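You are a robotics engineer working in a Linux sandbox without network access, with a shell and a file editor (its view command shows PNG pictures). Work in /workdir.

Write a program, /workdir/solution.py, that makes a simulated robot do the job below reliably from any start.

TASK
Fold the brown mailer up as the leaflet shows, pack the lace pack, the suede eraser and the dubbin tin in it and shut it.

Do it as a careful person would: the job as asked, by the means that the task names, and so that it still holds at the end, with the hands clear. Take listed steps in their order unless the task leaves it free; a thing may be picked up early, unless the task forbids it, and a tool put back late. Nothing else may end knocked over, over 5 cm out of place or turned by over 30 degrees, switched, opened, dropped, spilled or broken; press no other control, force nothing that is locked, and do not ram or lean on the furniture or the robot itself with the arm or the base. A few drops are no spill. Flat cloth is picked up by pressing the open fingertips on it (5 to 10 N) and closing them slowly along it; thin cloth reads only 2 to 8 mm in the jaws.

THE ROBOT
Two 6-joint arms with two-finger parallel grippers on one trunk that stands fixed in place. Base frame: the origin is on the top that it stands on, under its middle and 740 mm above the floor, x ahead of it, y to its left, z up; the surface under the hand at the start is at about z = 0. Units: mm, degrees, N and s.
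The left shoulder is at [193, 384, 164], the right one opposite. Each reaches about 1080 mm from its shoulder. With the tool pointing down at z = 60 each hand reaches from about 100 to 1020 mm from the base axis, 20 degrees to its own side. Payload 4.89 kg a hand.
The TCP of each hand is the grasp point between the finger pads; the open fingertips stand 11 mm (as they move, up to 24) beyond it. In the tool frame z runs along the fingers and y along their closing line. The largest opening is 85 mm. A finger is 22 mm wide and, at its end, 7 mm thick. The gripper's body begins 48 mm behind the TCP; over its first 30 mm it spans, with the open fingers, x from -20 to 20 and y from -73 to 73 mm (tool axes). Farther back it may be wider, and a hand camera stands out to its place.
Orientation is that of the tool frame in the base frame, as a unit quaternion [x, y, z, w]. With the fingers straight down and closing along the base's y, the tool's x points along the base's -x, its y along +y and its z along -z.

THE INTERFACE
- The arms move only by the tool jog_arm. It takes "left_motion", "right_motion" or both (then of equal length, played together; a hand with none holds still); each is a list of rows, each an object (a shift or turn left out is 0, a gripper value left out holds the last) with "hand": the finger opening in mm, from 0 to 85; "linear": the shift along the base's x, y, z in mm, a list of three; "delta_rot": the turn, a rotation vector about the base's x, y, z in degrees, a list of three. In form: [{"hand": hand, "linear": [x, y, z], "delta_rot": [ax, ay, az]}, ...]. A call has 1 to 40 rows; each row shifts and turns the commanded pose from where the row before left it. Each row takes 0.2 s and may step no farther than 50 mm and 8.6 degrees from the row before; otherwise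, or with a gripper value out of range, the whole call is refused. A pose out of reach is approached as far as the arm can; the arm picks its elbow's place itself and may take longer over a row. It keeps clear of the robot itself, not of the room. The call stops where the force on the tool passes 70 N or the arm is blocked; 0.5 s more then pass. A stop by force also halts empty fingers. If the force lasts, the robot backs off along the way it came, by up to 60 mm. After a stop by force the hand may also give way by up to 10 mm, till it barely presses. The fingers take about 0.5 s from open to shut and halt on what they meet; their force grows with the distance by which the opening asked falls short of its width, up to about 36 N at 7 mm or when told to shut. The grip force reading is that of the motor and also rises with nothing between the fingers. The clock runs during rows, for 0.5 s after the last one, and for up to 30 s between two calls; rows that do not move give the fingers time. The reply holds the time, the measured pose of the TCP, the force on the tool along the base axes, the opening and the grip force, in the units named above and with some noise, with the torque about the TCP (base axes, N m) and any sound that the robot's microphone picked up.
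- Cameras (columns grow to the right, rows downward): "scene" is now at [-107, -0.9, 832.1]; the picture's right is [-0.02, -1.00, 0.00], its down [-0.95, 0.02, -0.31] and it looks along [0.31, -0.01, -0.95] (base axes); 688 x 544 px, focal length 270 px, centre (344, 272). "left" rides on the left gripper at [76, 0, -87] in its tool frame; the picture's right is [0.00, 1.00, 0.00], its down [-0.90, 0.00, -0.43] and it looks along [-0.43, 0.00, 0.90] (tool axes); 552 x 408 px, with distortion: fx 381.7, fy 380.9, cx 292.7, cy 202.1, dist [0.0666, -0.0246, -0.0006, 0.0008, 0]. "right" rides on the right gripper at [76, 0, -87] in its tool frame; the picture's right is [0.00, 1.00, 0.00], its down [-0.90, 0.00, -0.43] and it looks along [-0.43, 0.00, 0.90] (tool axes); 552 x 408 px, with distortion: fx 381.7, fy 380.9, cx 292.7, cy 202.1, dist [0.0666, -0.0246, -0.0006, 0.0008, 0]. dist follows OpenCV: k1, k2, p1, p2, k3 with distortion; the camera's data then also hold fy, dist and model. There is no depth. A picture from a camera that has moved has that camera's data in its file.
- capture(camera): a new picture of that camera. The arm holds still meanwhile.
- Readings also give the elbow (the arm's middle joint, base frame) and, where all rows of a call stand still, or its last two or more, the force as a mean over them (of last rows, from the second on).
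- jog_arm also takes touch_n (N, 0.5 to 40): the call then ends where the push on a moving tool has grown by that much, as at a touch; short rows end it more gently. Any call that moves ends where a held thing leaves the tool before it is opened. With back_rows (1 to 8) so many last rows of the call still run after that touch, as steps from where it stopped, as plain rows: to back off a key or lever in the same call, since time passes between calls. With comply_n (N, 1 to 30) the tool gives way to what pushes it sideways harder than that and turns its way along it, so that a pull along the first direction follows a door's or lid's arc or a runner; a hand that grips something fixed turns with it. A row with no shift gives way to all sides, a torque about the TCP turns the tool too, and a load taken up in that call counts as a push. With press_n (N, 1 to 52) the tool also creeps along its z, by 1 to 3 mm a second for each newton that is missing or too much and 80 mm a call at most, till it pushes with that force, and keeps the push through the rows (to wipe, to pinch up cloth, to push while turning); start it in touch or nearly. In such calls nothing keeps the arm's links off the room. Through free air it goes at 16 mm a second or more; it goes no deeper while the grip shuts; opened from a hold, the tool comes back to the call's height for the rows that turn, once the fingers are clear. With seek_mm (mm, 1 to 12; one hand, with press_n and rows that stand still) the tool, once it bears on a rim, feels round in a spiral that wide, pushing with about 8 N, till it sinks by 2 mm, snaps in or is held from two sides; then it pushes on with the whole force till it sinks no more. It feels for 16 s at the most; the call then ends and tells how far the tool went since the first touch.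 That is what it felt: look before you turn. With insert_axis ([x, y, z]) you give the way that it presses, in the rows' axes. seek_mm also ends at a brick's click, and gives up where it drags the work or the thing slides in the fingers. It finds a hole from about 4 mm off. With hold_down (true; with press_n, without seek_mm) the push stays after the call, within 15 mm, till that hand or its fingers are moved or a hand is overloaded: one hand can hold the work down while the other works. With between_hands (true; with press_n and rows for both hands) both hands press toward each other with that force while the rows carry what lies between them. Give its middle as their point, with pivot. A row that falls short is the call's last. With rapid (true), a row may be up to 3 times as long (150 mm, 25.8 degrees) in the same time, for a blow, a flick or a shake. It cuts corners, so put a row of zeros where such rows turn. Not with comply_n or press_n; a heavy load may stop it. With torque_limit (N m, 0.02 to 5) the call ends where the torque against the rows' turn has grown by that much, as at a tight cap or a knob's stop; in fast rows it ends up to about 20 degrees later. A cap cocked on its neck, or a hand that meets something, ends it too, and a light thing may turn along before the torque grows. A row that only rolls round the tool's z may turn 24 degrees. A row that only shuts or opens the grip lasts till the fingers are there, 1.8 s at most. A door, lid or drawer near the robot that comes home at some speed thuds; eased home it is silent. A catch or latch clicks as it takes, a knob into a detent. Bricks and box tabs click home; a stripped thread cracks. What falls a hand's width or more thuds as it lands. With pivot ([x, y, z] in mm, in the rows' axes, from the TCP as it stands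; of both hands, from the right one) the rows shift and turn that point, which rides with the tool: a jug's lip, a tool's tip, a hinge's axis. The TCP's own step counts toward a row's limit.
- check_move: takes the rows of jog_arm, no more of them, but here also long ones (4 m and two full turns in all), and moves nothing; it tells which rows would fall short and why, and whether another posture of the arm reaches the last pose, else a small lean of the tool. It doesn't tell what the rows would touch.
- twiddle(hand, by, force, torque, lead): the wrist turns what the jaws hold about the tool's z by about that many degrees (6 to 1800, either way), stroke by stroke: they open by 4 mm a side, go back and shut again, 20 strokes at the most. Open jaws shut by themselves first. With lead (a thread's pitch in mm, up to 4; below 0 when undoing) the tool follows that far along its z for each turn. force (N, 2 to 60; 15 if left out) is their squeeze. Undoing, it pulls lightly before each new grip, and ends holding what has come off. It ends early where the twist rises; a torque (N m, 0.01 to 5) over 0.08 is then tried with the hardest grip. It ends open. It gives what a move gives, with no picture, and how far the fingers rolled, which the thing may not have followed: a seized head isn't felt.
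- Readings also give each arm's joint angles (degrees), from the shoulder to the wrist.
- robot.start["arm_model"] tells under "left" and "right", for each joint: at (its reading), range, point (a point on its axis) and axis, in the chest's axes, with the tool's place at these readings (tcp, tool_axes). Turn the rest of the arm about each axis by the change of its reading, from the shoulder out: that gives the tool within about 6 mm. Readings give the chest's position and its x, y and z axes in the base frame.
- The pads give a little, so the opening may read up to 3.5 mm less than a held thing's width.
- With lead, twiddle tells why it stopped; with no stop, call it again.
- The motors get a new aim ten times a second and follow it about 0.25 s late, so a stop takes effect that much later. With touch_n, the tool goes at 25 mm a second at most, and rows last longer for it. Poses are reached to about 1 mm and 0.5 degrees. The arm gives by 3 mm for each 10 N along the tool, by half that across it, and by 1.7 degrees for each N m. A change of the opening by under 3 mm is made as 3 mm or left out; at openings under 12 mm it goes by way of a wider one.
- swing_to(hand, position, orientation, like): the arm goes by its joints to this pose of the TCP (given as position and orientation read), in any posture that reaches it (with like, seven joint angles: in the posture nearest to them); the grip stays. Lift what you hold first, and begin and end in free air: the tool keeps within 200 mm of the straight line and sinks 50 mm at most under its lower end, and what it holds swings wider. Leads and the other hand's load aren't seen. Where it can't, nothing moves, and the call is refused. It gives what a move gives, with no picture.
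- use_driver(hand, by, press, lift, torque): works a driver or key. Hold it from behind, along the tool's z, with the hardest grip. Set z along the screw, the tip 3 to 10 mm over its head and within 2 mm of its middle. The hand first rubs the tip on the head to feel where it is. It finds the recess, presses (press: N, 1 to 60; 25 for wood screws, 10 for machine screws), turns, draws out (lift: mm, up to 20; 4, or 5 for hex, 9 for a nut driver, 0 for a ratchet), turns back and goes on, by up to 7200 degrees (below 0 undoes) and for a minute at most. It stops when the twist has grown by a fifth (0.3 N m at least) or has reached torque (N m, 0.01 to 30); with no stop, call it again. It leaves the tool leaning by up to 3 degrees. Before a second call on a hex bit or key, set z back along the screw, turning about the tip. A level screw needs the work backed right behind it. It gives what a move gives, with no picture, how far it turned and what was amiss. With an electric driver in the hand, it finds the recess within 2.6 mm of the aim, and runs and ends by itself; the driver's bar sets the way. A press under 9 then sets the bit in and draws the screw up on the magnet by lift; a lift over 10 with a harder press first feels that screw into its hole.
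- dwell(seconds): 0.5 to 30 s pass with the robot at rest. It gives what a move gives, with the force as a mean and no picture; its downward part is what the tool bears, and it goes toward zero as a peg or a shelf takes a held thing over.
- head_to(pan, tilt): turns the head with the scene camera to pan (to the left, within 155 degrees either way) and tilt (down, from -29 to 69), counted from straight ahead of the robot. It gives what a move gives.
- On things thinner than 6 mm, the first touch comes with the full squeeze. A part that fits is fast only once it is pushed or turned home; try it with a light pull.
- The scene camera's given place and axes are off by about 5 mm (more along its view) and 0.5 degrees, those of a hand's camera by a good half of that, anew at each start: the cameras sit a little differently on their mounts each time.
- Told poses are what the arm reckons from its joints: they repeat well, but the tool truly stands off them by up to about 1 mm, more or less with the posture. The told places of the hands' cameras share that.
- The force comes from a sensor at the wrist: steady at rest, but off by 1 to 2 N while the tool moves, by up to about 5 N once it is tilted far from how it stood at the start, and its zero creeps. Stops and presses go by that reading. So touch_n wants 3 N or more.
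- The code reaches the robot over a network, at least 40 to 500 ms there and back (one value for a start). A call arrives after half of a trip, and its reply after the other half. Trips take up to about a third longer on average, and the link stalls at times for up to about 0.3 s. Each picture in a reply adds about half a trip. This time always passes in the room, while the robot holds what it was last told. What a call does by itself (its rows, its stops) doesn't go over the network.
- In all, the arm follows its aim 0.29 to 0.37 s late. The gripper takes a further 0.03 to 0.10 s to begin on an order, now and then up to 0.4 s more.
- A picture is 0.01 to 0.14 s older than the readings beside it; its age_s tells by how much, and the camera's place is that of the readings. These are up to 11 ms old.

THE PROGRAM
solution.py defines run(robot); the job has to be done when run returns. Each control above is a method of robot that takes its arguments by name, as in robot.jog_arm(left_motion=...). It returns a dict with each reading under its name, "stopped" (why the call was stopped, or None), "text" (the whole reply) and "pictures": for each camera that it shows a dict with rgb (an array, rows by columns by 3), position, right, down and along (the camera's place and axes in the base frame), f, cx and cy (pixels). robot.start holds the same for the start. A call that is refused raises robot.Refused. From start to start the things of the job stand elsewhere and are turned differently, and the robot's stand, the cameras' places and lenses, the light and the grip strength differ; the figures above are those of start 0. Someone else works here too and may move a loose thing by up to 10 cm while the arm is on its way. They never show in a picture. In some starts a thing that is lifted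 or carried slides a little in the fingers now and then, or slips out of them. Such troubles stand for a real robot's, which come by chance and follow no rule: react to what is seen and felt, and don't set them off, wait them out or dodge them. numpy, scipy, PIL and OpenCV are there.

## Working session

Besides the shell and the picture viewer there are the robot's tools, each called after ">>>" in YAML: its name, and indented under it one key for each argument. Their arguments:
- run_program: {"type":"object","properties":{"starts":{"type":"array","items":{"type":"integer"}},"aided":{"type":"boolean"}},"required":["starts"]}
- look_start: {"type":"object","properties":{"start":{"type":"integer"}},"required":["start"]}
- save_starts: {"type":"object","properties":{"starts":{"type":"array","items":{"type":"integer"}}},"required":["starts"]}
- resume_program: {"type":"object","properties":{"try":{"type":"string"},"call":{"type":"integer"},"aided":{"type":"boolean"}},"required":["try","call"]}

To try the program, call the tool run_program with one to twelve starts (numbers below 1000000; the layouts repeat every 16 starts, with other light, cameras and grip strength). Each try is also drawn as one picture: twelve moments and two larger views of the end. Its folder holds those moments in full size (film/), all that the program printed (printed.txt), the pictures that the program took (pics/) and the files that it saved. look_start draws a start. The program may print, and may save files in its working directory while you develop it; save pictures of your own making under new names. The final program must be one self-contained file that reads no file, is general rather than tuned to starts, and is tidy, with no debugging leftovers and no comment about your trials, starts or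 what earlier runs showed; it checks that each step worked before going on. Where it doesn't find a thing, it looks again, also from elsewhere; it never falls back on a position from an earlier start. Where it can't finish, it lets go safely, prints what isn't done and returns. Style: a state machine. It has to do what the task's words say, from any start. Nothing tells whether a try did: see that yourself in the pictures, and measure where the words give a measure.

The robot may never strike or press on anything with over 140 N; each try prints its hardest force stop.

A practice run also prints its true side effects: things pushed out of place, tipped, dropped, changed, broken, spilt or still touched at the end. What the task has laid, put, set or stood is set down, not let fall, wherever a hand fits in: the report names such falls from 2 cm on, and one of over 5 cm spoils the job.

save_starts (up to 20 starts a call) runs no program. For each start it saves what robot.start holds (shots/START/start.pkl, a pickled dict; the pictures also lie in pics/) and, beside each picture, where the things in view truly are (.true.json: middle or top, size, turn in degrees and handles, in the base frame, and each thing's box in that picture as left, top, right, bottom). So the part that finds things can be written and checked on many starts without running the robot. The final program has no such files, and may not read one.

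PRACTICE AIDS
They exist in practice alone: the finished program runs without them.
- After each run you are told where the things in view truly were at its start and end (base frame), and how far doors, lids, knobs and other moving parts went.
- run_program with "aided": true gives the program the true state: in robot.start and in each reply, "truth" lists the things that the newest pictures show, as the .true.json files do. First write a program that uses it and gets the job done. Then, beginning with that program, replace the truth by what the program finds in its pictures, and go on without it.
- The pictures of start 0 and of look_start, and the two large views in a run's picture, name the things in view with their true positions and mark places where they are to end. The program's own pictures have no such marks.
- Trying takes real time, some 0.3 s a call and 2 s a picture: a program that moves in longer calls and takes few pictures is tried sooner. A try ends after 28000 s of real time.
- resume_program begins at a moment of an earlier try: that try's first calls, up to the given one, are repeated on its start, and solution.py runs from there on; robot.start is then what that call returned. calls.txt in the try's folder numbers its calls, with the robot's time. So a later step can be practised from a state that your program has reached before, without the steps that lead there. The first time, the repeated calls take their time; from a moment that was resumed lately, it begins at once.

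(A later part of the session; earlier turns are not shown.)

>>> run_program:
  starts: [212,213,214,215,216,217,218,219,220,221,222,223]

```text
start 212: the program ran to its end; ended at 1198 s after 479 calls; force stops 0; side effects: none; picture: runs/065_start212/film.png
truly, at the start (base frame, mm): brown mailer middle [137.0, -126.0, 2.0], turned -79.0 degrees; lace pack middle [193.0, 256.0, 12.0], turned -91.0 degrees; brown mailer inside top [141.0, -126.0, 3.0], turned -79.0 degrees; suede eraser middle [137.0, 255.0, 12.0], turned -86.0 degrees; dubbin tin middle [69.0, 255.0, 13.0], turned -89.0 degrees; door lever middle [664.0, 661.0, 281.0], turned to -0.0 degrees (shut 0.0, open 40.0); mailer leaflet middle [600.0, -42.0, 133.0], turned -95.0 degrees; brown mailer tuck flap middle [392.0, -76.0, 2.0], turned to -0.0 degrees (shut 90.0, open 0.0); brown mailer left lid wing middle [289.0, 10.0, 2.0], turned to 0.0 degrees (shut 90.0, open 0.0); brown mailer lid middle [310.0, -92.0, 2.0], turned to -0.0 degrees (shut 90.0, open 0.0); brown mailer right lid wing middle [329.0, -195.0, 2.0], turned to 0.0 degrees (shut 90.0, open 0.0); brown mailer left back ear middle [202.0, -4.0, 2.0], turned to 0.0 degrees (shut 90.0, open 0.0); orange t-shirt middle [351.0, 300.0, 30.0], its own corners (two of the hem, then the upper outer ends) [[274.0, 321.0, 2.0], [340.0, 271.0, 4.0], [339.0, 214.0, 1.0], [296.0, 389.0, 1.0]], the middle of its top edge [450.0, 275.0, 9.0], 18% lying open; brown mailer back wall middle [224.0, -109.0, 2.0], turned to -0.0 degrees (shut 90.0, open 0.0); door middle [664.0, 950.0, 259.0], turned to 0.0 degrees (shut 0.0, open 100.0); brown mailer right back ear middle [244.0, -215.0, 2.0], turned to 0.0 degrees (shut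 90.0, open 0.0)
truly, at the end (base frame, mm): orange t-shirt middle [351.0, 300.0, 30.0], its own corners (two of the hem, then the upper outer ends) [[274.0, 321.0, 2.0], [340.0, 271.0, 4.0], [339.0, 214.0, 1.0], [296.0, 389.0, 1.0]], the middle of its top edge [450.0, 275.0, 9.0], 18% lying open; brown mailer left wall top middle [306.0, 63.0, 77.0], turned to 88.2 degrees (shut 90.0, open 0.0); brown mailer left outer wall middle [306.0, 67.0, 39.0], turned to 89.6 degrees (shut 90.0, open 0.0); yellow t-shirt middle [317.0, -507.0, 30.0], its own corners (two of the hem, then the upper outer ends) [[283.0, -579.0, 2.0], [343.0, -523.0, 4.0], [399.0, -533.0, 1.0], [220.0, -545.0, 1.0]], the middle of its top edge [359.0, -414.0, 9.0], 18% lying open; brown mailer left inner wall middle [307.0, 60.0, 40.0], turned to 91.2 degrees (shut 90.0, open 0.0); brown mailer right wall top middle [327.0, -106.0, 77.0], turned to 90.1 degrees (shut 90.0, open 0.0); brown mailer lid middle [317.0, -21.0, 74.0], turned to 91.5 degrees (shut 90.0, open 0.0); brown mailer right outer wall middle [327.0, -109.0, 39.0], turned to 89.6 degrees (shut 90.0, open 0.0); brown mailer right lid wing middle [329.0, -97.0, 47.0], turned to 89.4 degrees (shut 90.0, open 0.0); brown mailer right inner wall middle [326.0, -102.0, 40.0], turned to 89.4 degrees (shut 90.0, open 0.0); brown mailer back wall middle [367.0, -15.0, 39.0], turned to 91.0 degrees (shut 90.0, open 0.0); goods tray middle [125.0, 255.0, 6.0], turned -89.0 degrees; brown mailer front wall middle [265.0, -27.0, 39.0], turned to 89.3 degrees (shut 90.0, open 0.0); folded blue t-shirt middle [571.0, -503.0, 31.0], turned -89.0 degrees; folded teal t-shirt middle [579.0, -498.0, 10.0], turned -91.0 degrees; mailer leaflet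 middle [600.0, -42.0, 133.0], turned -95.0 degrees
truly, parts that move: door lever turns from 0 (shut) to 40 (open) degrees: -0 at the start, -0 to -0 on the way, -0 at the end; brown mailer tuck flap turns from 90 (shut) to 0 (open) degrees: -0 at the start, -3.2 to 118.9 on the way, 88.2 at the end; brown mailer left lid wing turns from 90 (shut) to 0 (open) degrees: 0 at the start, 0 to 172 on the way, 89.4 at the end; brown mailer lid turns from 90 (shut) to 0 (open) degrees: -0 at the start, -16.2 to 91.5 on the way, 91.5 at the end; brown mailer right lid wing turns from 90 (shut) to 0 (open) degrees: 0 at the start, 0 to 172 on the way, 89.4 at the end; brown mailer left back ear turns from 90 (shut) to 0 (open) degrees: 0 at the start, -30.5 to 90 on the way, 89.5 at the end; brown mailer back wall turns from 90 (shut) to 0 (open) degrees: -0 at the start, -0 to 150 on the way, 91 at the end; door turns from 0 (shut) to 100 (open) degrees: 0 at the start, 0 to 0 on the way, 0 at the end
[474] !   lid z 74.3
[478] !   repeats {'lift the lid off the table': 2, 'make room round the mailer': 2}

start 213: the program ran to its end; ended at 1184 s after 464 calls; force stops 0; side effects: none; picture: runs/065_start213/film.png
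truly, at the start (base frame, mm): brown mailer middle [149.0, -125.0, 2.0], turned -92.0 degrees; lace pack middle [188.0, 251.0, 12.0], turned -84.0 degrees; brown mailer inside top [153.0, -125.0, 3.0], turned -92.0 degrees; suede eraser middle [133.0, 243.0, 12.0], turned -79.0 degrees; dubbin tin middle [65.0, 233.0, 13.0], turned -82.0 degrees; door lever middle [664.0, 661.0, 281.0], turned to -0.0 degrees (shut 0.0, open 40.0); mailer leaflet middle [586.0, -92.0, 133.0], turned -86.0 degrees; brown mailer tuck flap middle [409.0, -133.0, 2.0], turned to -0.0 degrees (shut 90.0, open 0.0); brown mailer left lid wing middle [327.0, -25.0, 2.0], turned to 0.0 degrees (shut 90.0, open 0.0); brown mailer lid middle [325.0, -130.0, 2.0], turned to -0.0 degrees (shut 90.0, open 0.0); door middle [664.0, 950.0, 259.0], turned to 0.0 degrees (shut 0.0, open 100.0); brown mailer right lid wing middle [321.0, -235.0, 2.0], turned to 0.0 degrees (shut 90.0, open 0.0); orange t-shirt middle [351.0, 300.0, 30.0], its own corners (two of the hem, then the upper outer ends) [[274.0, 321.0, 2.0], [340.0, 271.0, 4.0], [339.0, 214.0, 1.0], [296.0, 389.0, 1.0]], the middle of its top edge [450.0, 275.0, 9.0], 18% lying open; brown mailer left back ear middle [240.0, -20.0, 2.0], turned to 0.0 degrees (shut 90.0, open 0.0)
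truly, at the end (base frame, mm): orange t-shirt middle [351.0, 300.0, 30.0], its own corners (two of the hem, then the upper outer ends) [[274.0, 321.0, 2.0], [340.0, 271.0, 4.0], [339.0, 214.0, 1.0], [296.0, 389.0, 1.0]], the middle of its top edge [450.0, 275.0, 9.0], 18% lying open; brown mailer left wall top middle [306.0, 64.0, 77.0], turned to 88.9 degrees (shut 90.0, open 0.0); brown mailer left lid wing middle [309.0, 57.0, 47.0], turned to 89.9 degrees (shut 90.0, open 0.0); brown mailer left outer wall middle [305.0, 68.0, 39.0], turned to 89.6 degrees (shut 90.0, open 0.0); yellow t-shirt middle [317.0, -507.0, 30.0], its own corners (two of the hem, then the upper outer ends) [[283.0, -579.0, 2.0], [343.0, -523.0, 4.0], [399.0, -533.0, 1.0], [220.0, -545.0, 1.0]], the middle of its top edge [359.0, -414.0, 9.0], 18% lying open; brown mailer right wall top middle [329.0, -105.0, 76.0], turned to 91.1 degrees (shut 90.0, open 0.0); brown mailer lid middle [318.0, -20.0, 74.0], turned to 91.5 degrees (shut 90.0, open 0.0); brown mailer right outer wall middle [329.0, -108.0, 39.0], turned to 89.6 degrees (shut 90.0, open 0.0); brown mailer right lid wing middle [331.0, -96.0, 47.0], turned to 90.0 degrees (shut 90.0, open 0.0); brown mailer right inner wall middle [329.0, -101.0, 40.0], turned to 88.3 degrees (shut 90.0, open 0.0); goods tray middle [120.0, 242.0, 6.0], turned -82.0 degrees; brown mailer tuck flap middle [269.0, -27.0, 38.0], turned to 88.2 degrees (shut 90.0, open 0.0); brown mailer front wall middle [266.0, -27.0, 39.0], turned to 89.3 degrees (shut 90.0, open 0.0); folded blue t-shirt middle [571.0, -503.0, 31.0], turned -89.0 degrees; mailer leaflet middle [586.0, -92.0, 133.0], turned -86.0 degrees; folded teal t-shirt middle [579.0, -498.0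, 10.0], turned -91.0 degrees
truly, parts that move: door lever turns from 0 (shut) to 40 (open) degrees: -0 at the start, -0 to -0 on the way, -0 at the end; brown mailer tuck flap turns from 90 (shut) to 0 (open) degrees: -0 at the start, -1.7 to 120 on the way, 88.2 at the end; brown mailer left lid wing turns from 90 (shut) to 0 (open) degrees: 0 at the start, 0 to 172 on the way, 89.9 at the end; brown mailer lid turns from 90 (shut) to 0 (open) degrees: -0 at the start, -16.6 to 91.5 on the way, 91.5 at the end; door turns from 0 (shut) to 100 (open) degrees: 0 at the start, 0 to 0 on the way, 0 at the end; brown mailer right lid wing turns from 90 (shut) to 0 (open) degrees: 0 at the start, 0 to 172 on the way, 90 at the end; brown mailer left back ear turns from 90 (shut) to 0 (open) degrees: 0 at the start, -31.5 to 90 on the way, 89.5 at the end; brown mailer back wall turns from 90 (shut) to 0 (open) degrees: -0 at the start, -0 to 149.9 on the way, 91 at the end
[459] !   lid z 74.4
[463] !   repeats {'make room round the mailer': 2}

start 214: the program ran to its end; ended at 1400 s after 540 calls; force stops 0; side effects: none; picture: runs/065_start214/film.png
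truly, at the start (base frame, mm): brown mailer middle [167.0, -70.0, 2.0], turned -126.0 degrees; lace pack middle [173.0, 254.0, 12.0], turned -86.0 degrees; brown mailer inside top [171.0, -73.0, 3.0], turned -126.0 degrees; suede eraser middle [117.0, 248.0, 12.0], turned -81.0 degrees; dubbin tin middle [50.0, 241.0, 13.0], turned -84.0 degrees; mailer leaflet middle [570.0, -106.0, 133.0], turned -105.0 degrees; brown mailer left inner wall middle [288.0, 98.0, 2.0], turned to 0.0 degrees (shut 90.0, open 0.0); brown mailer left lid wing middle [371.0, -87.0, 2.0], turned to 0.0 degrees (shut 90.0, open 0.0); brown mailer left wall top middle [264.0, 65.0, 2.0], turned to 0.0 degrees (shut 90.0, open 0.0); brown mailer left back ear middle [301.0, -34.0, 2.0], turned to 0.0 degrees (shut 90.0, open 0.0); orange t-shirt middle [351.0, 300.0, 30.0], its own corners (two of the hem, then the upper outer ends) [[274.0, 321.0, 2.0], [340.0, 271.0, 4.0], [339.0, 214.0, 1.0], [296.0, 389.0, 1.0]], the middle of its top edge [450.0, 275.0, 9.0], 18% lying open; brown mailer left outer wall middle [241.0, 32.0, 2.0], turned to -0.0 degrees (shut 90.0, open 0.0); brown mailer lid middle [311.0, -173.0, 2.0], turned to -0.0 degrees (shut 90.0, open 0.0); brown mailer left front ear middle [159.0, 68.0, 2.0], turned to -0.0 degrees (shut 90.0, open 0.0); brown mailer back wall middle [240.0, -122.0, 2.0], turned to -0.0 degrees (shut 90.0, open 0.0); brown mailer tuck flap middle [379.0, -222.0, 2.0], turned to -0.0 degrees (shut 90.0, open 0.0)
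truly, at the end (base frame, mm): orange t-shirt middle [351.0, 300.0, 30.0], its own corners (two of the hem, then the upper outer ends) [[274.0, 321.0, 2.0], [340.0, 271.0, 4.0], [339.0, 214.0, 1.0], [296.0, 389.0, 1.0]], the middle of its top edge [450.0, 275.0, 9.0], 18% lying open; brown mailer left wall top middle [305.0, 62.0, 77.0], turned to 90.4 degrees (shut 90.0, open 0.0); brown mailer left outer wall middle [305.0, 66.0, 39.0], turned to 89.6 degrees (shut 90.0, open 0.0); yellow t-shirt middle [317.0, -507.0, 30.0], its own corners (two of the hem, then the upper outer ends) [[283.0, -579.0, 2.0], [343.0, -523.0, 4.0], [399.0, -533.0, 1.0], [220.0, -545.0, 1.0]], the middle of its top edge [359.0, -414.0, 9.0], 18% lying open; brown mailer left inner wall middle [305.0, 59.0, 40.0], turned to 89.1 degrees (shut 90.0, open 0.0); brown mailer right wall top middle [326.0, -107.0, 76.0], turned to 93.1 degrees (shut 90.0, open 0.0); brown mailer lid middle [316.0, -22.0, 74.0], turned to 91.5 degrees (shut 90.0, open 0.0); brown mailer right outer wall middle [326.0, -110.0, 39.0], turned to 89.7 degrees (shut 90.0, open 0.0); brown mailer right lid wing middle [327.0, -98.0, 47.0], turned to 90.1 degrees (shut 90.0, open 0.0); brown mailer right inner wall middle [325.0, -103.0, 40.0], turned to 86.4 degrees (shut 90.0, open 0.0); brown mailer back wall middle [366.0, -16.0, 39.0], turned to 91.0 degrees (shut 90.0, open 0.0); mailer leaflet middle [570.0, -106.0, 133.0], turned -105.0 degrees; brown mailer tuck flap middle [267.0, -28.0, 38.0], turned to 88.2 degrees (shut 90.0, open 0.0); brown mailer front wall middle [264.0, -28.0, 39.0], turned to 89.3 degrees (shut 90.0, open 0.0); goods tray middle [106.0, 247.0, 6.0], turned -84.0 degrees; folded blue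 t-shirt middle [571.0, -503.0, 31.0], turned -89.0 degrees
truly, parts that move: brown mailer left inner wall turns from 90 (shut) to 0 (open) degrees: 0 at the start, -0.1 to 107.2 on the way, 89.1 at the end; brown mailer left lid wing turns from 90 (shut) to 0 (open) degrees: 0 at the start, 0 to 172 on the way, 89.4 at the end; brown mailer left wall top turns from 90 (shut) to 0 (open) degrees: 0 at the start, -0.1 to 99.2 on the way, 90.4 at the end; brown mailer left back ear turns from 90 (shut) to 0 (open) degrees: 0 at the start, -32.3 to 90 on the way, 89.5 at the end; brown mailer left outer wall turns from 90 (shut) to 0 (open) degrees: -0 at the start, -0.2 to 90.3 on the way, 89.6 at the end; brown mailer lid turns from 90 (shut) to 0 (open) degrees: -0 at the start, -17.2 to 91.5 on the way, 91.5 at the end; brown mailer left front ear turns from 90 (shut) to 0 (open) degrees: -0 at the start, -41.7 to 172 on the way, 89.5 at the end; brown mailer back wall turns from 90 (shut) to 0 (open) degrees: -0 at the start, -0 to 150 on the way, 91 at the end
[535] !   lid z 74.4
[539] !   repeats {'make room round the mailer': 3, 'lock the right wall': 3}

start 215: the program ran to its end; ended at 1168 s after 493 calls; force stops 0; side effects: none; picture: runs/065_start215/film.png
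truly, at the start (base frame, mm): brown mailer middle [109.0, -130.0, 2.0], turned -95.0 degrees; lace pack middle [161.0, 284.0, 12.0], turned -90.0 degrees; brown mailer inside top [113.0, -130.0, 3.0], turned -95.0 degrees; suede eraser middle [105.0, 282.0, 12.0], turned -85.0 degrees; dubbin tin middle [37.0, 280.0, 13.0], turned -88.0 degrees; door lever middle [664.0, 661.0, 281.0], turned to -0.0 degrees (shut 0.0, open 40.0); brown mailer left lid wing middle [292.0, -41.0, 2.0], turned to 0.0 degrees (shut 90.0, open 0.0); mailer leaflet middle [600.0, -126.0, 133.0], turned -92.0 degrees; brown mailer tuck flap middle [368.0, -152.0, 2.0], turned to -0.0 degrees (shut 90.0, open 0.0); brown mailer left back ear middle [205.0, -30.0, 2.0], turned to 0.0 degrees (shut 90.0, open 0.0); brown mailer lid middle [285.0, -145.0, 2.0], turned to -0.0 degrees (shut 90.0, open 0.0); orange t-shirt middle [351.0, 300.0, 30.0], its own corners (two of the hem, then the upper outer ends) [[274.0, 321.0, 2.0], [340.0, 271.0, 4.0], [339.0, 214.0, 1.0], [296.0, 389.0, 1.0]], the middle of its top edge [450.0, 275.0, 9.0], 18% lying open; brown mailer back wall middle [198.0, -137.0, 2.0], turned to -0.0 degrees (shut 90.0, open 0.0); brown mailer left inner wall middle [127.0, 76.0, 2.0], turned to 0.0 degrees (shut 90.0, open 0.0); brown mailer left wall top middle [123.0, 36.0, 2.0], turned to 0.0 degrees (shut 90.0, open 0.0); brown mailer left outer wall middle [120.0, -4.0, 2.0], turned to -0.0 degrees (shut 90.0, open 0.0)
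truly, at the end (base frame, mm): orange t-shirt middle [351.0, 300.0, 30.0], its own corners (two of the hem, then the upper outer ends) [[274.0, 321.0, 2.0], [340.0, 271.0, 4.0], [339.0, 214.0, 1.0], [296.0, 389.0, 1.0]], the middle of its top edge [450.0, 275.0, 9.0], 18% lying open; brown mailer left wall top middle [310.0, 63.0, 76.0], turned to 91.7 degrees (shut 90.0, open 0.0); brown mailer left outer wall middle [309.0, 67.0, 39.0], turned to 89.6 degrees (shut 90.0, open 0.0); yellow t-shirt middle [317.0, -507.0, 30.0], its own corners (two of the hem, then the upper outer ends) [[283.0, -579.0, 2.0], [343.0, -523.0, 4.0], [399.0, -533.0, 1.0], [220.0, -545.0, 1.0]], the middle of its top edge [359.0, -414.0, 9.0], 18% lying open; brown mailer left inner wall middle [310.0, 59.0, 40.0], turned to 87.7 degrees (shut 90.0, open 0.0); brown mailer right wall top middle [331.0, -106.0, 77.0], turned to 90.0 degrees (shut 90.0, open 0.0); brown mailer lid middle [321.0, -21.0, 74.0], turned to 91.5 degrees (shut 90.0, open 0.0); brown mailer right outer wall middle [332.0, -109.0, 39.0], turned to 89.6 degrees (shut 90.0, open 0.0); brown mailer right lid wing middle [333.0, -98.0, 47.0], turned to 89.2 degrees (shut 90.0, open 0.0); brown mailer tuck flap middle [272.0, -27.0, 38.0], turned to 88.2 degrees (shut 90.0, open 0.0); brown mailer front wall middle [269.0, -28.0, 39.0], turned to 89.3 degrees (shut 90.0, open 0.0); folded blue t-shirt middle [571.0, -503.0, 31.0], turned -89.0 degrees; mailer leaflet middle [600.0, -126.0, 133.0], turned -92.0 degrees; goods tray middle [93.0, 282.0, 6.0], turned -88.0 degrees; folded teal t-shirt middle [579.0, -498.0, 10.0], turned -91.0 degrees
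truly, parts that move: door lever turns from 0 (shut) to 40 (open) degrees: -0 at the start, -0 to -0 on the way, -0 at the end; brown mailer left lid wing turns from 90 (shut) to 0 (open) degrees: 0 at the start, 0 to 172 on the way, 89.3 at the end; brown mailer tuck flap turns from 90 (shut) to 0 (open) degrees: -0 at the start, -0.8 to 119.8 on the way, 88.2 at the end; brown mailer left back ear turns from 90 (shut) to 0 (open) degrees: 0 at the start, -28.4 to 89.8 on the way, 89.5 at the end; brown mailer lid turns from 90 (shut) to 0 (open) degrees: -0 at the start, -16.7 to 91.5 on the way, 91.5 at the end; brown mailer back wall turns from 90 (shut) to 0 (open) degrees: -0 at the start, -0 to 149.3 on the way, 91 at the end; brown mailer left inner wall turns from 90 (shut) to 0 (open) degrees: 0 at the start, 0 to 109.2 on the way, 87.7 at the end; brown mailer left wall top turns from 90 (shut) to 0 (open) degrees: 0 at the start, 0 to 99.1 on the way, 91.7 at the end
[488] !   lid z 74.6
[492] !   repeats {'make room round the mailer': 3}

start 216: the program ran to its end; ended at 1155 s after 466 calls; force stops 0; side effects: none; picture: runs/065_start216/film.png
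truly, at the start (base frame, mm): brown mailer middle [174.0, -50.0, 2.0], turned -82.0 degrees; lace pack middle [148.0, 282.0, 12.0], turned -91.0 degrees; brown mailer inside top [177.0, -50.0, 3.0], turned -82.0 degrees; suede eraser middle [92.0, 280.0, 12.0], turned -86.0 degrees; dubbin tin middle [24.0, 279.0, 13.0], turned -89.0 degrees; mailer leaflet middle [603.0, -7.0, 133.0], turned -97.0 degrees; brown mailer tuck flap middle [431.0, -14.0, 2.0], turned to -0.0 degrees (shut 90.0, open 0.0); brown mailer lid middle [348.0, -26.0, 2.0], turned to -0.0 degrees (shut 90.0, open 0.0); brown mailer left lid wing middle [333.0, 78.0, 2.0], turned to 0.0 degrees (shut 90.0, open 0.0); brown mailer right lid wing middle [362.0, -130.0, 2.0], turned to 0.0 degrees (shut 90.0, open 0.0); brown mailer back wall middle [262.0, -38.0, 2.0], turned to -0.0 degrees (shut 90.0, open 0.0); brown mailer left back ear middle [245.0, 69.0, 2.0], turned to 0.0 degrees (shut 90.0, open 0.0); door lever middle [664.0, 661.0, 281.0], turned to -0.0 degrees (shut 0.0, open 40.0); orange t-shirt middle [351.0, 300.0, 30.0], its own corners (two of the hem, then the upper outer ends) [[274.0, 321.0, 2.0], [340.0, 271.0, 4.0], [339.0, 214.0, 1.0], [296.0, 389.0, 1.0]], the middle of its top edge [450.0, 275.0, 9.0], 18% lying open; brown mailer right back ear middle [275.0, -145.0, 2.0], turned to 0.0 degrees (shut 90.0, open 0.0); door middle [664.0, 950.0, 259.0], turned to 0.0 degrees (shut 0.0, open 100.0)
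truly, at the end (base frame, mm): orange t-shirt middle [351.0, 300.0, 30.0], its own corners (two of the hem, then the upper outer ends) [[274.0, 321.0, 2.0], [340.0, 271.0, 4.0], [339.0, 214.0, 1.0], [296.0, 389.0, 1.0]], the middle of its top edge [450.0, 275.0, 9.0], 18% lying open; brown mailer left wall top middle [307.0, 65.0, 76.0], turned to 91.1 degrees (shut 90.0, open 0.0); brown mailer left lid wing middle [311.0, 58.0, 47.0], turned to 89.3 degrees (shut 90.0, open 0.0); brown mailer left outer wall middle [307.0, 68.0, 39.0], turned to 89.6 degrees (shut 90.0, open 0.0); yellow t-shirt middle [317.0, -507.0, 30.0], its own corners (two of the hem, then the upper outer ends) [[283.0, -579.0, 2.0], [343.0, -523.0, 4.0], [399.0, -533.0, 1.0], [220.0, -545.0, 1.0]], the middle of its top edge [359.0, -414.0, 9.0], 18% lying open; brown mailer right wall top middle [330.0, -104.0, 76.0], turned to 91.5 degrees (shut 90.0, open 0.0); brown mailer lid middle [319.0, -19.0, 74.0], turned to 91.5 degrees (shut 90.0, open 0.0); brown mailer right outer wall middle [331.0, -107.0, 39.0], turned to 89.6 degrees (shut 90.0, open 0.0); brown mailer right lid wing middle [332.0, -96.0, 47.0], turned to 89.2 degrees (shut 90.0, open 0.0); brown mailer right inner wall middle [330.0, -100.0, 40.0], turned to 87.9 degrees (shut 90.0, open 0.0); brown mailer tuck flap middle [270.0, -26.0, 38.0], turned to 88.2 degrees (shut 90.0, open 0.0); brown mailer front wall middle [267.0, -26.0, 39.0], turned to 89.3 degrees (shut 90.0, open 0.0); folded blue t-shirt middle [571.0, -503.0, 31.0], turned -89.0 degrees; folded teal t-shirt middle [579.0, -498.0, 10.0], turned -91.0 degrees; goods tray middle [80.0, 280.0, 6.0], turned -89.0 degrees; mailer leaflet middle [603.0, -7.0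, 133.0], turned -97.0 degrees
truly, parts that move: brown mailer tuck flap turns from 90 (shut) to 0 (open) degrees: -0 at the start, -1.3 to 119.9 on the way, 88.2 at the end; brown mailer lid turns from 90 (shut) to 0 (open) degrees: -0 at the start, -16 to 91.5 on the way, 91.5 at the end; brown mailer left lid wing turns from 90 (shut) to 0 (open) degrees: 0 at the start, 0 to 172 on the way, 89.3 at the end; brown mailer right lid wing turns from 90 (shut) to 0 (open) degrees: 0 at the start, 0 to 171.9 on the way, 89.2 at the end; brown mailer back wall turns from 90 (shut) to 0 (open) degrees: -0 at the start, -0 to 150 on the way, 91 at the end; brown mailer left back ear turns from 90 (shut) to 0 (open) degrees: 0 at the start, -30.9 to 90 on the way, 89.5 at the end; door lever turns from 0 (shut) to 40 (open) degrees: -0 at the start, -0 to -0 on the way, -0 at the end; brown mailer right back ear turns from 90 (shut) to 0 (open) degrees: 0 at the start, -30.9 to 164.9 on the way, 89.5 at the end
[461] !   lid z 74.5
[465] !   repeats {'make room round the mailer': 3}

start 217: the program ran to its end; ended at 1241 s after 516 calls; force stops 0; side effects: none; picture: runs/065_start217/film.png
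truly, at the start (base frame, mm): brown mailer middle [150.0, -106.0, 2.0], turned -107.0 degrees; lace pack middle [159.0, 259.0, 12.0], turned -78.0 degrees; brown mailer inside top [154.0, -107.0, 3.0], turned -107.0 degrees; suede eraser middle [105.0, 246.0, 12.0], turned -73.0 degrees; dubbin tin middle [39.0, 229.0, 13.0], turned -76.0 degrees; door lever middle [664.0, 661.0, 281.0], turned to -0.0 degrees (shut 0.0, open 40.0); mailer leaflet middle [566.0, 18.0, 133.0], turned -85.0 degrees; brown mailer left lid wing middle [348.0, -55.0, 2.0], turned to 0.0 degrees (shut 90.0, open 0.0); brown mailer tuck flap middle [400.0, -180.0, 2.0], turned to -0.0 degrees (shut 90.0, open 0.0); brown mailer left back ear middle [265.0, -27.0, 2.0], turned to 0.0 degrees (shut 90.0, open 0.0); brown mailer lid middle [319.0, -156.0, 2.0], turned to -0.0 degrees (shut 90.0, open 0.0); door middle [664.0, 950.0, 259.0], turned to 0.0 degrees (shut 0.0, open 100.0); orange t-shirt middle [351.0, 300.0, 30.0], its own corners (two of the hem, then the upper outer ends) [[274.0, 321.0, 2.0], [340.0, 271.0, 4.0], [339.0, 214.0, 1.0], [296.0, 389.0, 1.0]], the middle of its top edge [450.0, 275.0, 9.0], 18% lying open; brown mailer left inner wall middle [209.0, 93.0, 2.0], turned to 0.0 degrees (shut 90.0, open 0.0); brown mailer left wall top middle [198.0, 54.0, 2.0], turned to 0.0 degrees (shut 90.0, open 0.0); brown mailer back wall middle [236.0, -131.0, 2.0], turned to -0.0 degrees (shut 90.0, open 0.0)
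truly, at the end (base frame, mm): orange t-shirt middle [351.0, 300.0, 30.0], its own corners (two of the hem, then the upper outer ends) [[274.0, 321.0, 2.0], [340.0, 271.0, 4.0], [339.0, 214.0, 1.0], [296.0, 389.0, 1.0]], the middle of its top edge [450.0, 275.0, 9.0], 18% lying open; brown mailer left wall top middle [310.0, 64.0, 76.0], turned to 91.3 degrees (shut 90.0, open 0.0); brown mailer left outer wall middle [310.0, 67.0, 39.0], turned to 89.6 degrees (shut 90.0, open 0.0); brown mailer left inner wall middle [311.0, 60.0, 40.0], turned to 88.1 degrees (shut 90.0, open 0.0); yellow t-shirt middle [317.0, -507.0, 30.0], its own corners (two of the hem, then the upper outer ends) [[283.0, -579.0, 2.0], [343.0, -523.0, 4.0], [399.0, -533.0, 1.0], [220.0, -545.0, 1.0]], the middle of its top edge [359.0, -414.0, 9.0], 18% lying open; brown mailer right wall top middle [332.0, -105.0, 77.0], turned to 90.3 degrees (shut 90.0, open 0.0); brown mailer lid middle [321.0, -21.0, 74.0], turned to 91.5 degrees (shut 90.0, open 0.0); brown mailer right outer wall middle [332.0, -108.0, 39.0], turned to 89.6 degrees (shut 90.0, open 0.0); brown mailer right lid wing middle [333.0, -97.0, 47.0], turned to 89.2 degrees (shut 90.0, open 0.0); brown mailer right inner wall middle [331.0, -101.0, 40.0], turned to 89.2 degrees (shut 90.0, open 0.0); brown mailer back wall middle [371.0, -14.0, 39.0], turned to 91.0 degrees (shut 90.0, open 0.0); mailer leaflet middle [566.0, 18.0, 133.0], turned -85.0 degrees; brown mailer tuck flap middle [272.0, -27.0, 38.0], turned to 88.2 degrees (shut 90.0, open 0.0); brown mailer front wall middle [269.0, -27.0, 39.0], turned to 89.3 degrees (shut 90.0, open 0.0); folded blue t-shirt middle [571.0, -503.0, 31.0], turned -89.0 degrees;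 goods tray middle [93.0, 243.0, 6.0], turned -76.0 degrees
truly, parts that move: door lever turns from 0 (shut) to 40 (open) degrees: -0 at the start, -0 to -0 on the way, -0 at the end; brown mailer left lid wing turns from 90 (shut) to 0 (open) degrees: 0 at the start, -0.1 to 172 on the way, 89.2 at the end; brown mailer tuck flap turns from 90 (shut) to 0 (open) degrees: -0 at the start, -2.4 to 120.7 on the way, 88.2 at the end; brown mailer left back ear turns from 90 (shut) to 0 (open) degrees: 0 at the start, -30 to 90 on the way, 89.5 at the end; brown mailer lid turns from 90 (shut) to 0 (open) degrees: -0 at the start, -16.8 to 91.5 on the way, 91.5 at the end; door turns from 0 (shut) to 100 (open) degrees: 0 at the start, 0 to 0 on the way, 0 at the end; brown mailer left inner wall turns from 90 (shut) to 0 (open) degrees: 0 at the start, 0 to 109 on the way, 88.1 at the end; brown mailer left wall top turns from 90 (shut) to 0 (open) degrees: 0 at the start, 0 to 99.1 on the way, 91.3 at the end
[511] !   lid z 74.6
[515] !   repeats {'lift the lid off the table': 2, 'make room round the mailer': 3}

start 218: the program ran to its end; ended at 1313 s after 485 calls; force stops 0; side effects: none; picture: runs/065_start218/film.png
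truly, at the start (base frame, mm): brown mailer middle [101.0, -147.0, 2.0], turned -99.0 degrees; lace pack middle [164.0, 253.0, 12.0], turned -97.0 degrees; brown mailer inside top [105.0, -148.0, 3.0], turned -99.0 degrees; suede eraser middle [109.0, 258.0, 12.0], turned -92.0 degrees; dubbin tin middle [41.0, 264.0, 13.0], turned -95.0 degrees; mailer leaflet middle [597.0, -6.0, 133.0], turned -84.0 degrees; orange t-shirt middle [351.0, 300.0, 30.0], its own corners (two of the hem, then the upper outer ends) [[274.0, 321.0, 2.0], [340.0, 271.0, 4.0], [339.0, 214.0, 1.0], [296.0, 389.0, 1.0]], the middle of its top edge [450.0, 275.0, 9.0], 18% lying open; brown mailer left lid wing middle [291.0, -73.0, 2.0], turned to 0.0 degrees (shut 90.0, open 0.0); brown mailer left back ear middle [205.0, -55.0, 2.0], turned to 0.0 degrees (shut 90.0, open 0.0); brown mailer tuck flap middle [358.0, -189.0, 2.0], turned to -0.0 degrees (shut 90.0, open 0.0); brown mailer lid middle [275.0, -176.0, 2.0], turned to -0.0 degrees (shut 90.0, open 0.0); brown mailer left inner wall middle [134.0, 57.0, 2.0], turned to 0.0 degrees (shut 90.0, open 0.0); brown mailer left wall top middle [128.0, 17.0, 2.0], turned to 0.0 degrees (shut 90.0, open 0.0); brown mailer left outer wall middle [121.0, -23.0, 2.0], turned to -0.0 degrees (shut 90.0, open 0.0); brown mailer back wall middle [189.0, -162.0, 2.0], turned to -0.0 degrees (shut 90.0, open 0.0)
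truly, at the end (base frame, mm): orange t-shirt middle [351.0, 300.0, 30.0], its own corners (two of the hem, then the upper outer ends) [[274.0, 321.0, 2.0], [340.0, 271.0, 4.0], [339.0, 214.0, 1.0], [296.0, 389.0, 1.0]], the middle of its top edge [450.0, 275.0, 9.0], 18% lying open; brown mailer left wall top middle [306.0, 65.0, 77.0], turned to 89.6 degrees (shut 90.0, open 0.0); brown mailer left outer wall middle [305.0, 68.0, 39.0], turned to 89.6 degrees (shut 90.0, open 0.0); brown mailer left inner wall middle [306.0, 61.0, 40.0], turned to 89.9 degrees (shut 90.0, open 0.0); yellow t-shirt middle [317.0, -507.0, 30.0], its own corners (two of the hem, then the upper outer ends) [[283.0, -579.0, 2.0], [343.0, -523.0, 4.0], [399.0, -533.0, 1.0], [220.0, -545.0, 1.0]], the middle of its top edge [359.0, -414.0, 9.0], 18% lying open; brown mailer right wall top middle [327.0, -105.0, 76.0], turned to 91.6 degrees (shut 90.0, open 0.0); brown mailer lid middle [317.0, -20.0, 74.0], turned to 91.5 degrees (shut 90.0, open 0.0); brown mailer right outer wall middle [328.0, -108.0, 39.0], turned to 89.6 degrees (shut 90.0, open 0.0); brown mailer right lid wing middle [329.0, -96.0, 47.0], turned to 90.4 degrees (shut 90.0, open 0.0); brown mailer back wall middle [367.0, -14.0, 39.0], turned to 91.0 degrees (shut 90.0, open 0.0); brown mailer tuck flap middle [268.0, -26.0, 38.0], turned to 88.2 degrees (shut 90.0, open 0.0); brown mailer front wall middle [265.0, -27.0, 39.0], turned to 89.3 degrees (shut 90.0, open 0.0); folded blue t-shirt middle [571.0, -503.0, 31.0], turned -89.0 degrees; goods tray middle [97.0, 259.0, 6.0], turned -95.0 degrees; folded teal t-shirt middle [579.0, -498.0, 10.0], turned -91.0 degrees; mailer leaflet middle [597.0, -6.0, 133.0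], turned -84.0 degrees
truly, parts that move: brown mailer left lid wing turns from 90 (shut) to 0 (open) degrees: 0 at the start, 0 to 172 on the way, 90.1 at the end; brown mailer left back ear turns from 90 (shut) to 0 (open) degrees: 0 at the start, -35.8 to 90 on the way, 89.5 at the end; brown mailer tuck flap turns from 90 (shut) to 0 (open) degrees: -0 at the start, -11.7 to 118.4 on the way, 88.2 at the end; brown mailer lid turns from 90 (shut) to 0 (open) degrees: -0 at the start, -16.2 to 91.5 on the way, 91.5 at the end; brown mailer left inner wall turns from 90 (shut) to 0 (open) degrees: 0 at the start, -0.1 to 107.6 on the way, 89.9 at the end; brown mailer left wall top turns from 90 (shut) to 0 (open) degrees: 0 at the start, 0 to 99.3 on the way, 89.6 at the end; brown mailer left outer wall turns from 90 (shut) to 0 (open) degrees: -0 at the start, -0.2 to 90.3 on the way, 89.6 at the end; brown mailer back wall turns from 90 (shut) to 0 (open) degrees: -0 at the start, -0 to 150.6 on the way, 91 at the end
[480] !   lid z 74.5
[484] !   repeats {'lift the lid off the table': 2, 'make room round the mailer': 3}

start 219: the program ran to its end; ended at 1200 s after 444 calls; force stops 0; side effects: none; picture: runs/065_start219/film.png
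truly, at the start (base frame, mm): brown mailer middle [130.0, -126.0, 2.0], turned -83.0 degrees; lace pack middle [156.0, 244.0, 12.0], turned -106.0 degrees; brown mailer inside top [134.0, -125.0, 3.0], turned -83.0 degrees; suede eraser middle [102.0, 258.0, 12.0], turned -101.0 degrees; dubbin tin middle [36.0, 274.0, 13.0], turned -104.0 degrees; orange t-shirt middle [351.0, 300.0, 30.0], its own corners (two of the hem, then the upper outer ends) [[274.0, 321.0, 2.0], [340.0, 271.0, 4.0], [339.0, 214.0, 1.0], [296.0, 389.0, 1.0]], the middle of its top edge [450.0, 275.0, 9.0], 18% lying open; mailer leaflet middle [532.0, -146.0, 133.0], turned -90.0 degrees; brown mailer left lid wing middle [291.0, -1.0, 2.0], turned to 0.0 degrees (shut 90.0, open 0.0); brown mailer tuck flap middle [388.0, -94.0, 2.0], turned to -0.0 degrees (shut 90.0, open 0.0); brown mailer lid middle [305.0, -104.0, 2.0], turned to -0.0 degrees (shut 90.0, open 0.0); brown mailer left back ear middle [203.0, -8.0, 2.0], turned to 0.0 degrees (shut 90.0, open 0.0)
truly, at the end (base frame, mm): orange t-shirt middle [351.0, 300.0, 30.0], its own corners (two of the hem, then the upper outer ends) [[274.0, 321.0, 2.0], [340.0, 271.0, 4.0], [339.0, 214.0, 1.0], [296.0, 389.0, 1.0]], the middle of its top edge [450.0, 275.0, 9.0], 18% lying open; brown mailer left wall top middle [306.0, 63.0, 76.0], turned to 91.0 degrees (shut 90.0, open 0.0); brown mailer left outer wall middle [305.0, 66.0, 39.0], turned to 89.6 degrees (shut 90.0, open 0.0); yellow t-shirt middle [317.0, -507.0, 30.0], its own corners (two of the hem, then the upper outer ends) [[283.0, -579.0, 2.0], [343.0, -523.0, 4.0], [399.0, -533.0, 1.0], [220.0, -545.0, 1.0]], the middle of its top edge [359.0, -414.0, 9.0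], 18% lying open; brown mailer left inner wall middle [306.0, 59.0, 40.0], turned to 88.4 degrees (shut 90.0, open 0.0); brown mailer right wall top middle [326.0, -106.0, 76.0], turned to 93.4 degrees (shut 90.0, open 0.0); mailer leaflet middle [532.0, -146.0, 133.0], turned -90.0 degrees; brown mailer lid middle [316.0, -21.0, 74.0], turned to 91.5 degrees (shut 90.0, open 0.0); brown mailer right outer wall middle [327.0, -109.0, 39.0], turned to 89.7 degrees (shut 90.0, open 0.0); brown mailer right lid wing middle [328.0, -98.0, 47.0], turned to 90.0 degrees (shut 90.0, open 0.0); brown mailer right inner wall middle [326.0, -102.0, 40.0], turned to 86.0 degrees (shut 90.0, open 0.0); brown mailer back wall middle [367.0, -15.0, 39.0], turned to 91.0 degrees (shut 90.0, open 0.0); brown mailer tuck flap middle [268.0, -27.0, 38.0], turned to 88.2 degrees (shut 90.0, open 0.0); brown mailer front wall middle [265.0, -28.0, 39.0], turned to 89.3 degrees (shut 90.0, open 0.0); folded blue t-shirt middle [571.0, -503.0, 31.0], turned -89.0 degrees; goods tray middle [90.0, 261.0, 6.0], turned -104.0 degrees
truly, parts that move: brown mailer left lid wing turns from 90 (shut) to 0 (open) degrees: 0 at the start, 0 to 172 on the way, 90.4 at the end; brown mailer tuck flap turns from 90 (shut) to 0 (open) degrees: -0 at the start, -1.5 to 118.6 on the way, 88.2 at the end; brown mailer lid turns from 90 (shut) to 0 (open) degrees: -0 at the start, -16 to 91.5 on the way, 91.5 at the end; brown mailer left back ear turns from 90 (shut) to 0 (open) degrees: 0 at the start, -33 to 89.8 on the way, 89.5 at the end; brown mailer back wall turns from 90 (shut) to 0 (open) degrees: -0 at the start, -0 to 150.1 on the way, 91 at the end; brown mailer right back ear turns from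 90 (shut) to 0 (open) degrees: 0 at the start, -33 to 163.8 on the way, 89.5 at the end; brown mailer left outer wall turns from 90 (shut) to 0 (open) degrees: -0 at the start, -0.2 to 90.3 on the way, 89.6 at the end; brown mailer right lid wing turns from 90 (shut) to 0 (open) degrees: 0 at the start, 0 to 172 on the way, 90 at the end
[439] !   lid z 74.7
[443] !   repeats {}

start 220: the program ran to its end; ended at 1240 s after 518 calls; force stops 0; side effects: none; picture: runs/065_start220/film.png
truly, at the start (base frame, mm): brown mailer middle [170.0, -10.0, 2.0], turned -122.0 degrees; lace pack middle [164.0, 280.0, 12.0], turned -87.0 degrees; brown mailer inside top [174.0, -12.0, 3.0], turned -122.0 degrees; suede eraser middle [108.0, 275.0, 12.0], turned -82.0 degrees; dubbin tin middle [40.0, 268.0, 13.0], turned -85.0 degrees; door lever middle [664.0, 661.0, 281.0], turned to -0.0 degrees (shut 0.0, open 40.0); mailer leaflet middle [597.0, -64.0, 133.0], turned -84.0 degrees; brown mailer left lid wing middle [374.0, -13.0, 2.0], turned to 0.0 degrees (shut 90.0, open 0.0); brown mailer left back ear middle [301.0, 36.0, 2.0], turned to 0.0 degrees (shut 90.0, open 0.0); brown mailer left inner wall middle [279.0, 166.0, 2.0], turned to 0.0 degrees (shut 90.0, open 0.0); orange t-shirt middle [351.0, 300.0, 30.0], its own corners (two of the hem, then the upper outer ends) [[274.0, 321.0, 2.0], [340.0, 271.0, 4.0], [339.0, 214.0, 1.0], [296.0, 389.0, 1.0]], the middle of its top edge [450.0, 275.0, 9.0], 18% lying open; brown mailer left wall top middle [258.0, 132.0, 2.0], turned to 0.0 degrees (shut 90.0, open 0.0); brown mailer left outer wall middle [236.0, 97.0, 2.0], turned to -0.0 degrees (shut 90.0, open 0.0); brown mailer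 lid middle [320.0, -103.0, 2.0], turned to -0.0 degrees (shut 90.0, open 0.0); brown mailer tuck flap middle [391.0, -147.0, 2.0], turned to -0.0 degrees (shut 90.0, open 0.0); brown mailer back wall middle [246.0, -57.0, 2.0], turned to -0.0 degrees (shut 90.0, open 0.0)
truly, at the end (base frame, mm): orange t-shirt middle [351.0, 300.0, 30.0], its own corners (two of the hem, then the upper outer ends) [[274.0, 321.0, 2.0], [340.0, 271.0, 4.0], [339.0, 214.0, 1.0], [296.0, 389.0, 1.0]], the middle of its top edge [450.0, 275.0, 9.0], 18% lying open; brown mailer left wall top middle [307.0, 65.0, 76.0], turned to 91.3 degrees (shut 90.0, open 0.0); brown mailer left outer wall middle [307.0, 69.0, 39.0], turned to 89.6 degrees (shut 90.0, open 0.0); brown mailer left inner wall middle [308.0, 62.0, 40.0], turned to 88.1 degrees (shut 90.0, open 0.0); yellow t-shirt middle [317.0, -507.0, 30.0], its own corners (two of the hem, then the upper outer ends) [[283.0, -579.0, 2.0], [343.0, -523.0, 4.0], [399.0, -533.0, 1.0], [220.0, -545.0, 1.0]], the middle of its top edge [359.0, -414.0, 9.0], 18% lying open; brown mailer right wall top middle [330.0, -103.0, 77.0], turned to 90.6 degrees (shut 90.0, open 0.0); brown mailer lid middle [319.0, -19.0, 74.0], turned to 91.5 degrees (shut 90.0, open 0.0); brown mailer right outer wall middle [331.0, -107.0, 39.0], turned to 89.6 degrees (shut 90.0, open 0.0); brown mailer right lid wing middle [332.0, -95.0, 47.0], turned to 89.2 degrees (shut 90.0, open 0.0); brown mailer right inner wall middle [330.0, -100.0, 40.0], turned to 88.9 degrees (shut 90.0, open 0.0); brown mailer back wall middle [369.0, -12.0, 39.0], turned to 91.0 degrees (shut 90.0, open 0.0); brown mailer tuck flap middle [270.0, -26.0, 38.0], turned to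 88.2 degrees (shut 90.0, open 0.0); brown mailer front wall middle [267.0, -26.0, 39.0], turned to 89.3 degrees (shut 90.0, open 0.0); folded blue t-shirt middle [571.0, -503.0, 31.0], turned -89.0 degrees; goods tray middle [96.0, 274.0, 6.0], turned -84.0 degrees; folded teal t-shirt middle [579.0, -498.0, 10.0], turned -91.0 degrees
truly, parts that move: door lever turns from 0 (shut) to 40 (open) degrees: -0 at the start, -0 to -0 on the way, -0 at the end; brown mailer left lid wing turns from 90 (shut) to 0 (open) degrees: 0 at the start, -0.1 to 172 on the way, 89.4 at the end; brown mailer left back ear turns from 90 (shut) to 0 (open) degrees: 0 at the start, -29.7 to 90 on the way, 89.5 at the end; brown mailer left inner wall turns from 90 (shut) to 0 (open) degrees: 0 at the start, 0 to 110.1 on the way, 88.1 at the end; brown mailer left wall top turns from 90 (shut) to 0 (open) degrees: 0 at the start, 0 to 99.3 on the way, 91.3 at the end; brown mailer left outer wall turns from 90 (shut) to 0 (open) degrees: -0 at the start, -0.2 to 90.3 on the way, 89.6 at the end; brown mailer lid turns from 90 (shut) to 0 (open) degrees: -0 at the start, -16.5 to 91.5 on the way, 91.5 at the end; brown mailer tuck flap turns from 90 (shut) to 0 (open) degrees: -0 at the start, -0.5 to 119.5 on the way, 88.2 at the end
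[513] !   lid z 74.4
[517] !   repeats {'lift the lid off the table': 2, 'make room round the mailer': 3}

start 221: the program ran to its end; ended at 1430 s after 590 calls; force stops 0; side effects: none; picture: runs/065_start221/film.png
truly, at the start (base frame, mm): brown mailer middle [145.0, -105.0, 2.0], turned -70.0 degrees; lace pack middle [195.0, 245.0, 12.0], turned -86.0 degrees; brown mailer inside top [149.0, -104.0, 3.0], turned -70.0 degrees; suede eraser middle [139.0, 240.0, 12.0], turned -81.0 degrees; dubbin tin middle [72.0, 233.0, 13.0], turned -84.0 degrees; mailer leaflet middle [546.0, -118.0, 133.0], turned -82.0 degrees; door lever middle [664.0, 661.0, 281.0], turned to -0.0 degrees (shut 0.0, open 40.0); brown mailer tuck flap middle [389.0, -16.0, 2.0], turned to -0.0 degrees (shut 90.0, open 0.0); brown mailer lid middle [311.0, -45.0, 2.0], turned to -0.0 degrees (shut 90.0, open 0.0); brown mailer right lid wing middle [346.0, -143.0, 2.0], turned to 0.0 degrees (shut 90.0, open 0.0); brown mailer left lid wing middle [273.0, 53.0, 2.0], turned to 0.0 degrees (shut 90.0, open 0.0); brown mailer back wall middle [229.0, -75.0, 2.0], turned to -0.0 degrees (shut 90.0, open 0.0); brown mailer right back ear middle [264.0, -176.0, 2.0], turned to 0.0 degrees (shut 90.0, open 0.0); orange t-shirt middle [351.0, 300.0, 30.0], its own corners (two of the hem, then the upper outer ends) [[274.0, 321.0, 2.0], [340.0, 271.0, 4.0], [339.0, 214.0, 1.0], [296.0, 389.0, 1.0]], the middle of its top edge [450.0, 275.0, 9.0], 18% lying open; brown mailer left back ear middle [190.0, 26.0, 2.0], turned to 0.0 degrees (shut 90.0, open 0.0); brown mailer right outer wall middle [188.0, -224.0, 2.0], turned to -0.0 degrees (shut 90.0, open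 0.0)
truly, at the end (base frame, mm): orange t-shirt middle [351.0, 300.0, 30.0], its own corners (two of the hem, then the upper outer ends) [[274.0, 321.0, 2.0], [340.0, 271.0, 4.0], [339.0, 214.0, 1.0], [296.0, 389.0, 1.0]], the middle of its top edge [450.0, 275.0, 9.0], 18% lying open; brown mailer left wall top middle [304.0, 62.0, 77.0], turned to 89.4 degrees (shut 90.0, open 0.0); brown mailer left outer wall middle [303.0, 65.0, 39.0], turned to 89.6 degrees (shut 90.0, open 0.0); yellow t-shirt middle [317.0, -507.0, 30.0], its own corners (two of the hem, then the upper outer ends) [[283.0, -579.0, 2.0], [343.0, -523.0, 4.0], [399.0, -533.0, 1.0], [220.0, -545.0, 1.0]], the middle of its top edge [359.0, -414.0, 9.0], 18% lying open; brown mailer left inner wall middle [304.0, 58.0, 40.0], turned to 90.1 degrees (shut 90.0, open 0.0); brown mailer right wall top middle [322.0, -107.0, 76.0], turned to 92.7 degrees (shut 90.0, open 0.0); brown mailer lid middle [313.0, -23.0, 74.0], turned to 91.5 degrees (shut 90.0, open 0.0); brown mailer right outer wall middle [323.0, -111.0, 39.0], turned to 89.6 degrees (shut 90.0, open 0.0); brown mailer right lid wing middle [324.0, -99.0, 47.0], turned to 89.2 degrees (shut 90.0, open 0.0); brown mailer right inner wall middle [322.0, -104.0, 40.0], turned to 86.8 degrees (shut 90.0, open 0.0); mailer leaflet middle [547.0, -118.0, 133.0], turned -82.0 degrees; brown mailer back wall middle [364.0, -17.0, 39.0], turned to 91.0 degrees (shut 90.0, open 0.0); goods tray middle [127.0, 239.0, 6.0], turned -84.0 degrees; brown mailer tuck flap middle [264.0, -28.0, 38.0], turned to 88.2 degrees (shut 90.0, open 0.0); brown mailer front wall middle [261.0, -28.0, 39.0], turned to 89.3 degrees (shut 90.0, open 0.0); folded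 blue t-shirt middle [571.0, -503.0, 31.0], turned -89.0 degrees
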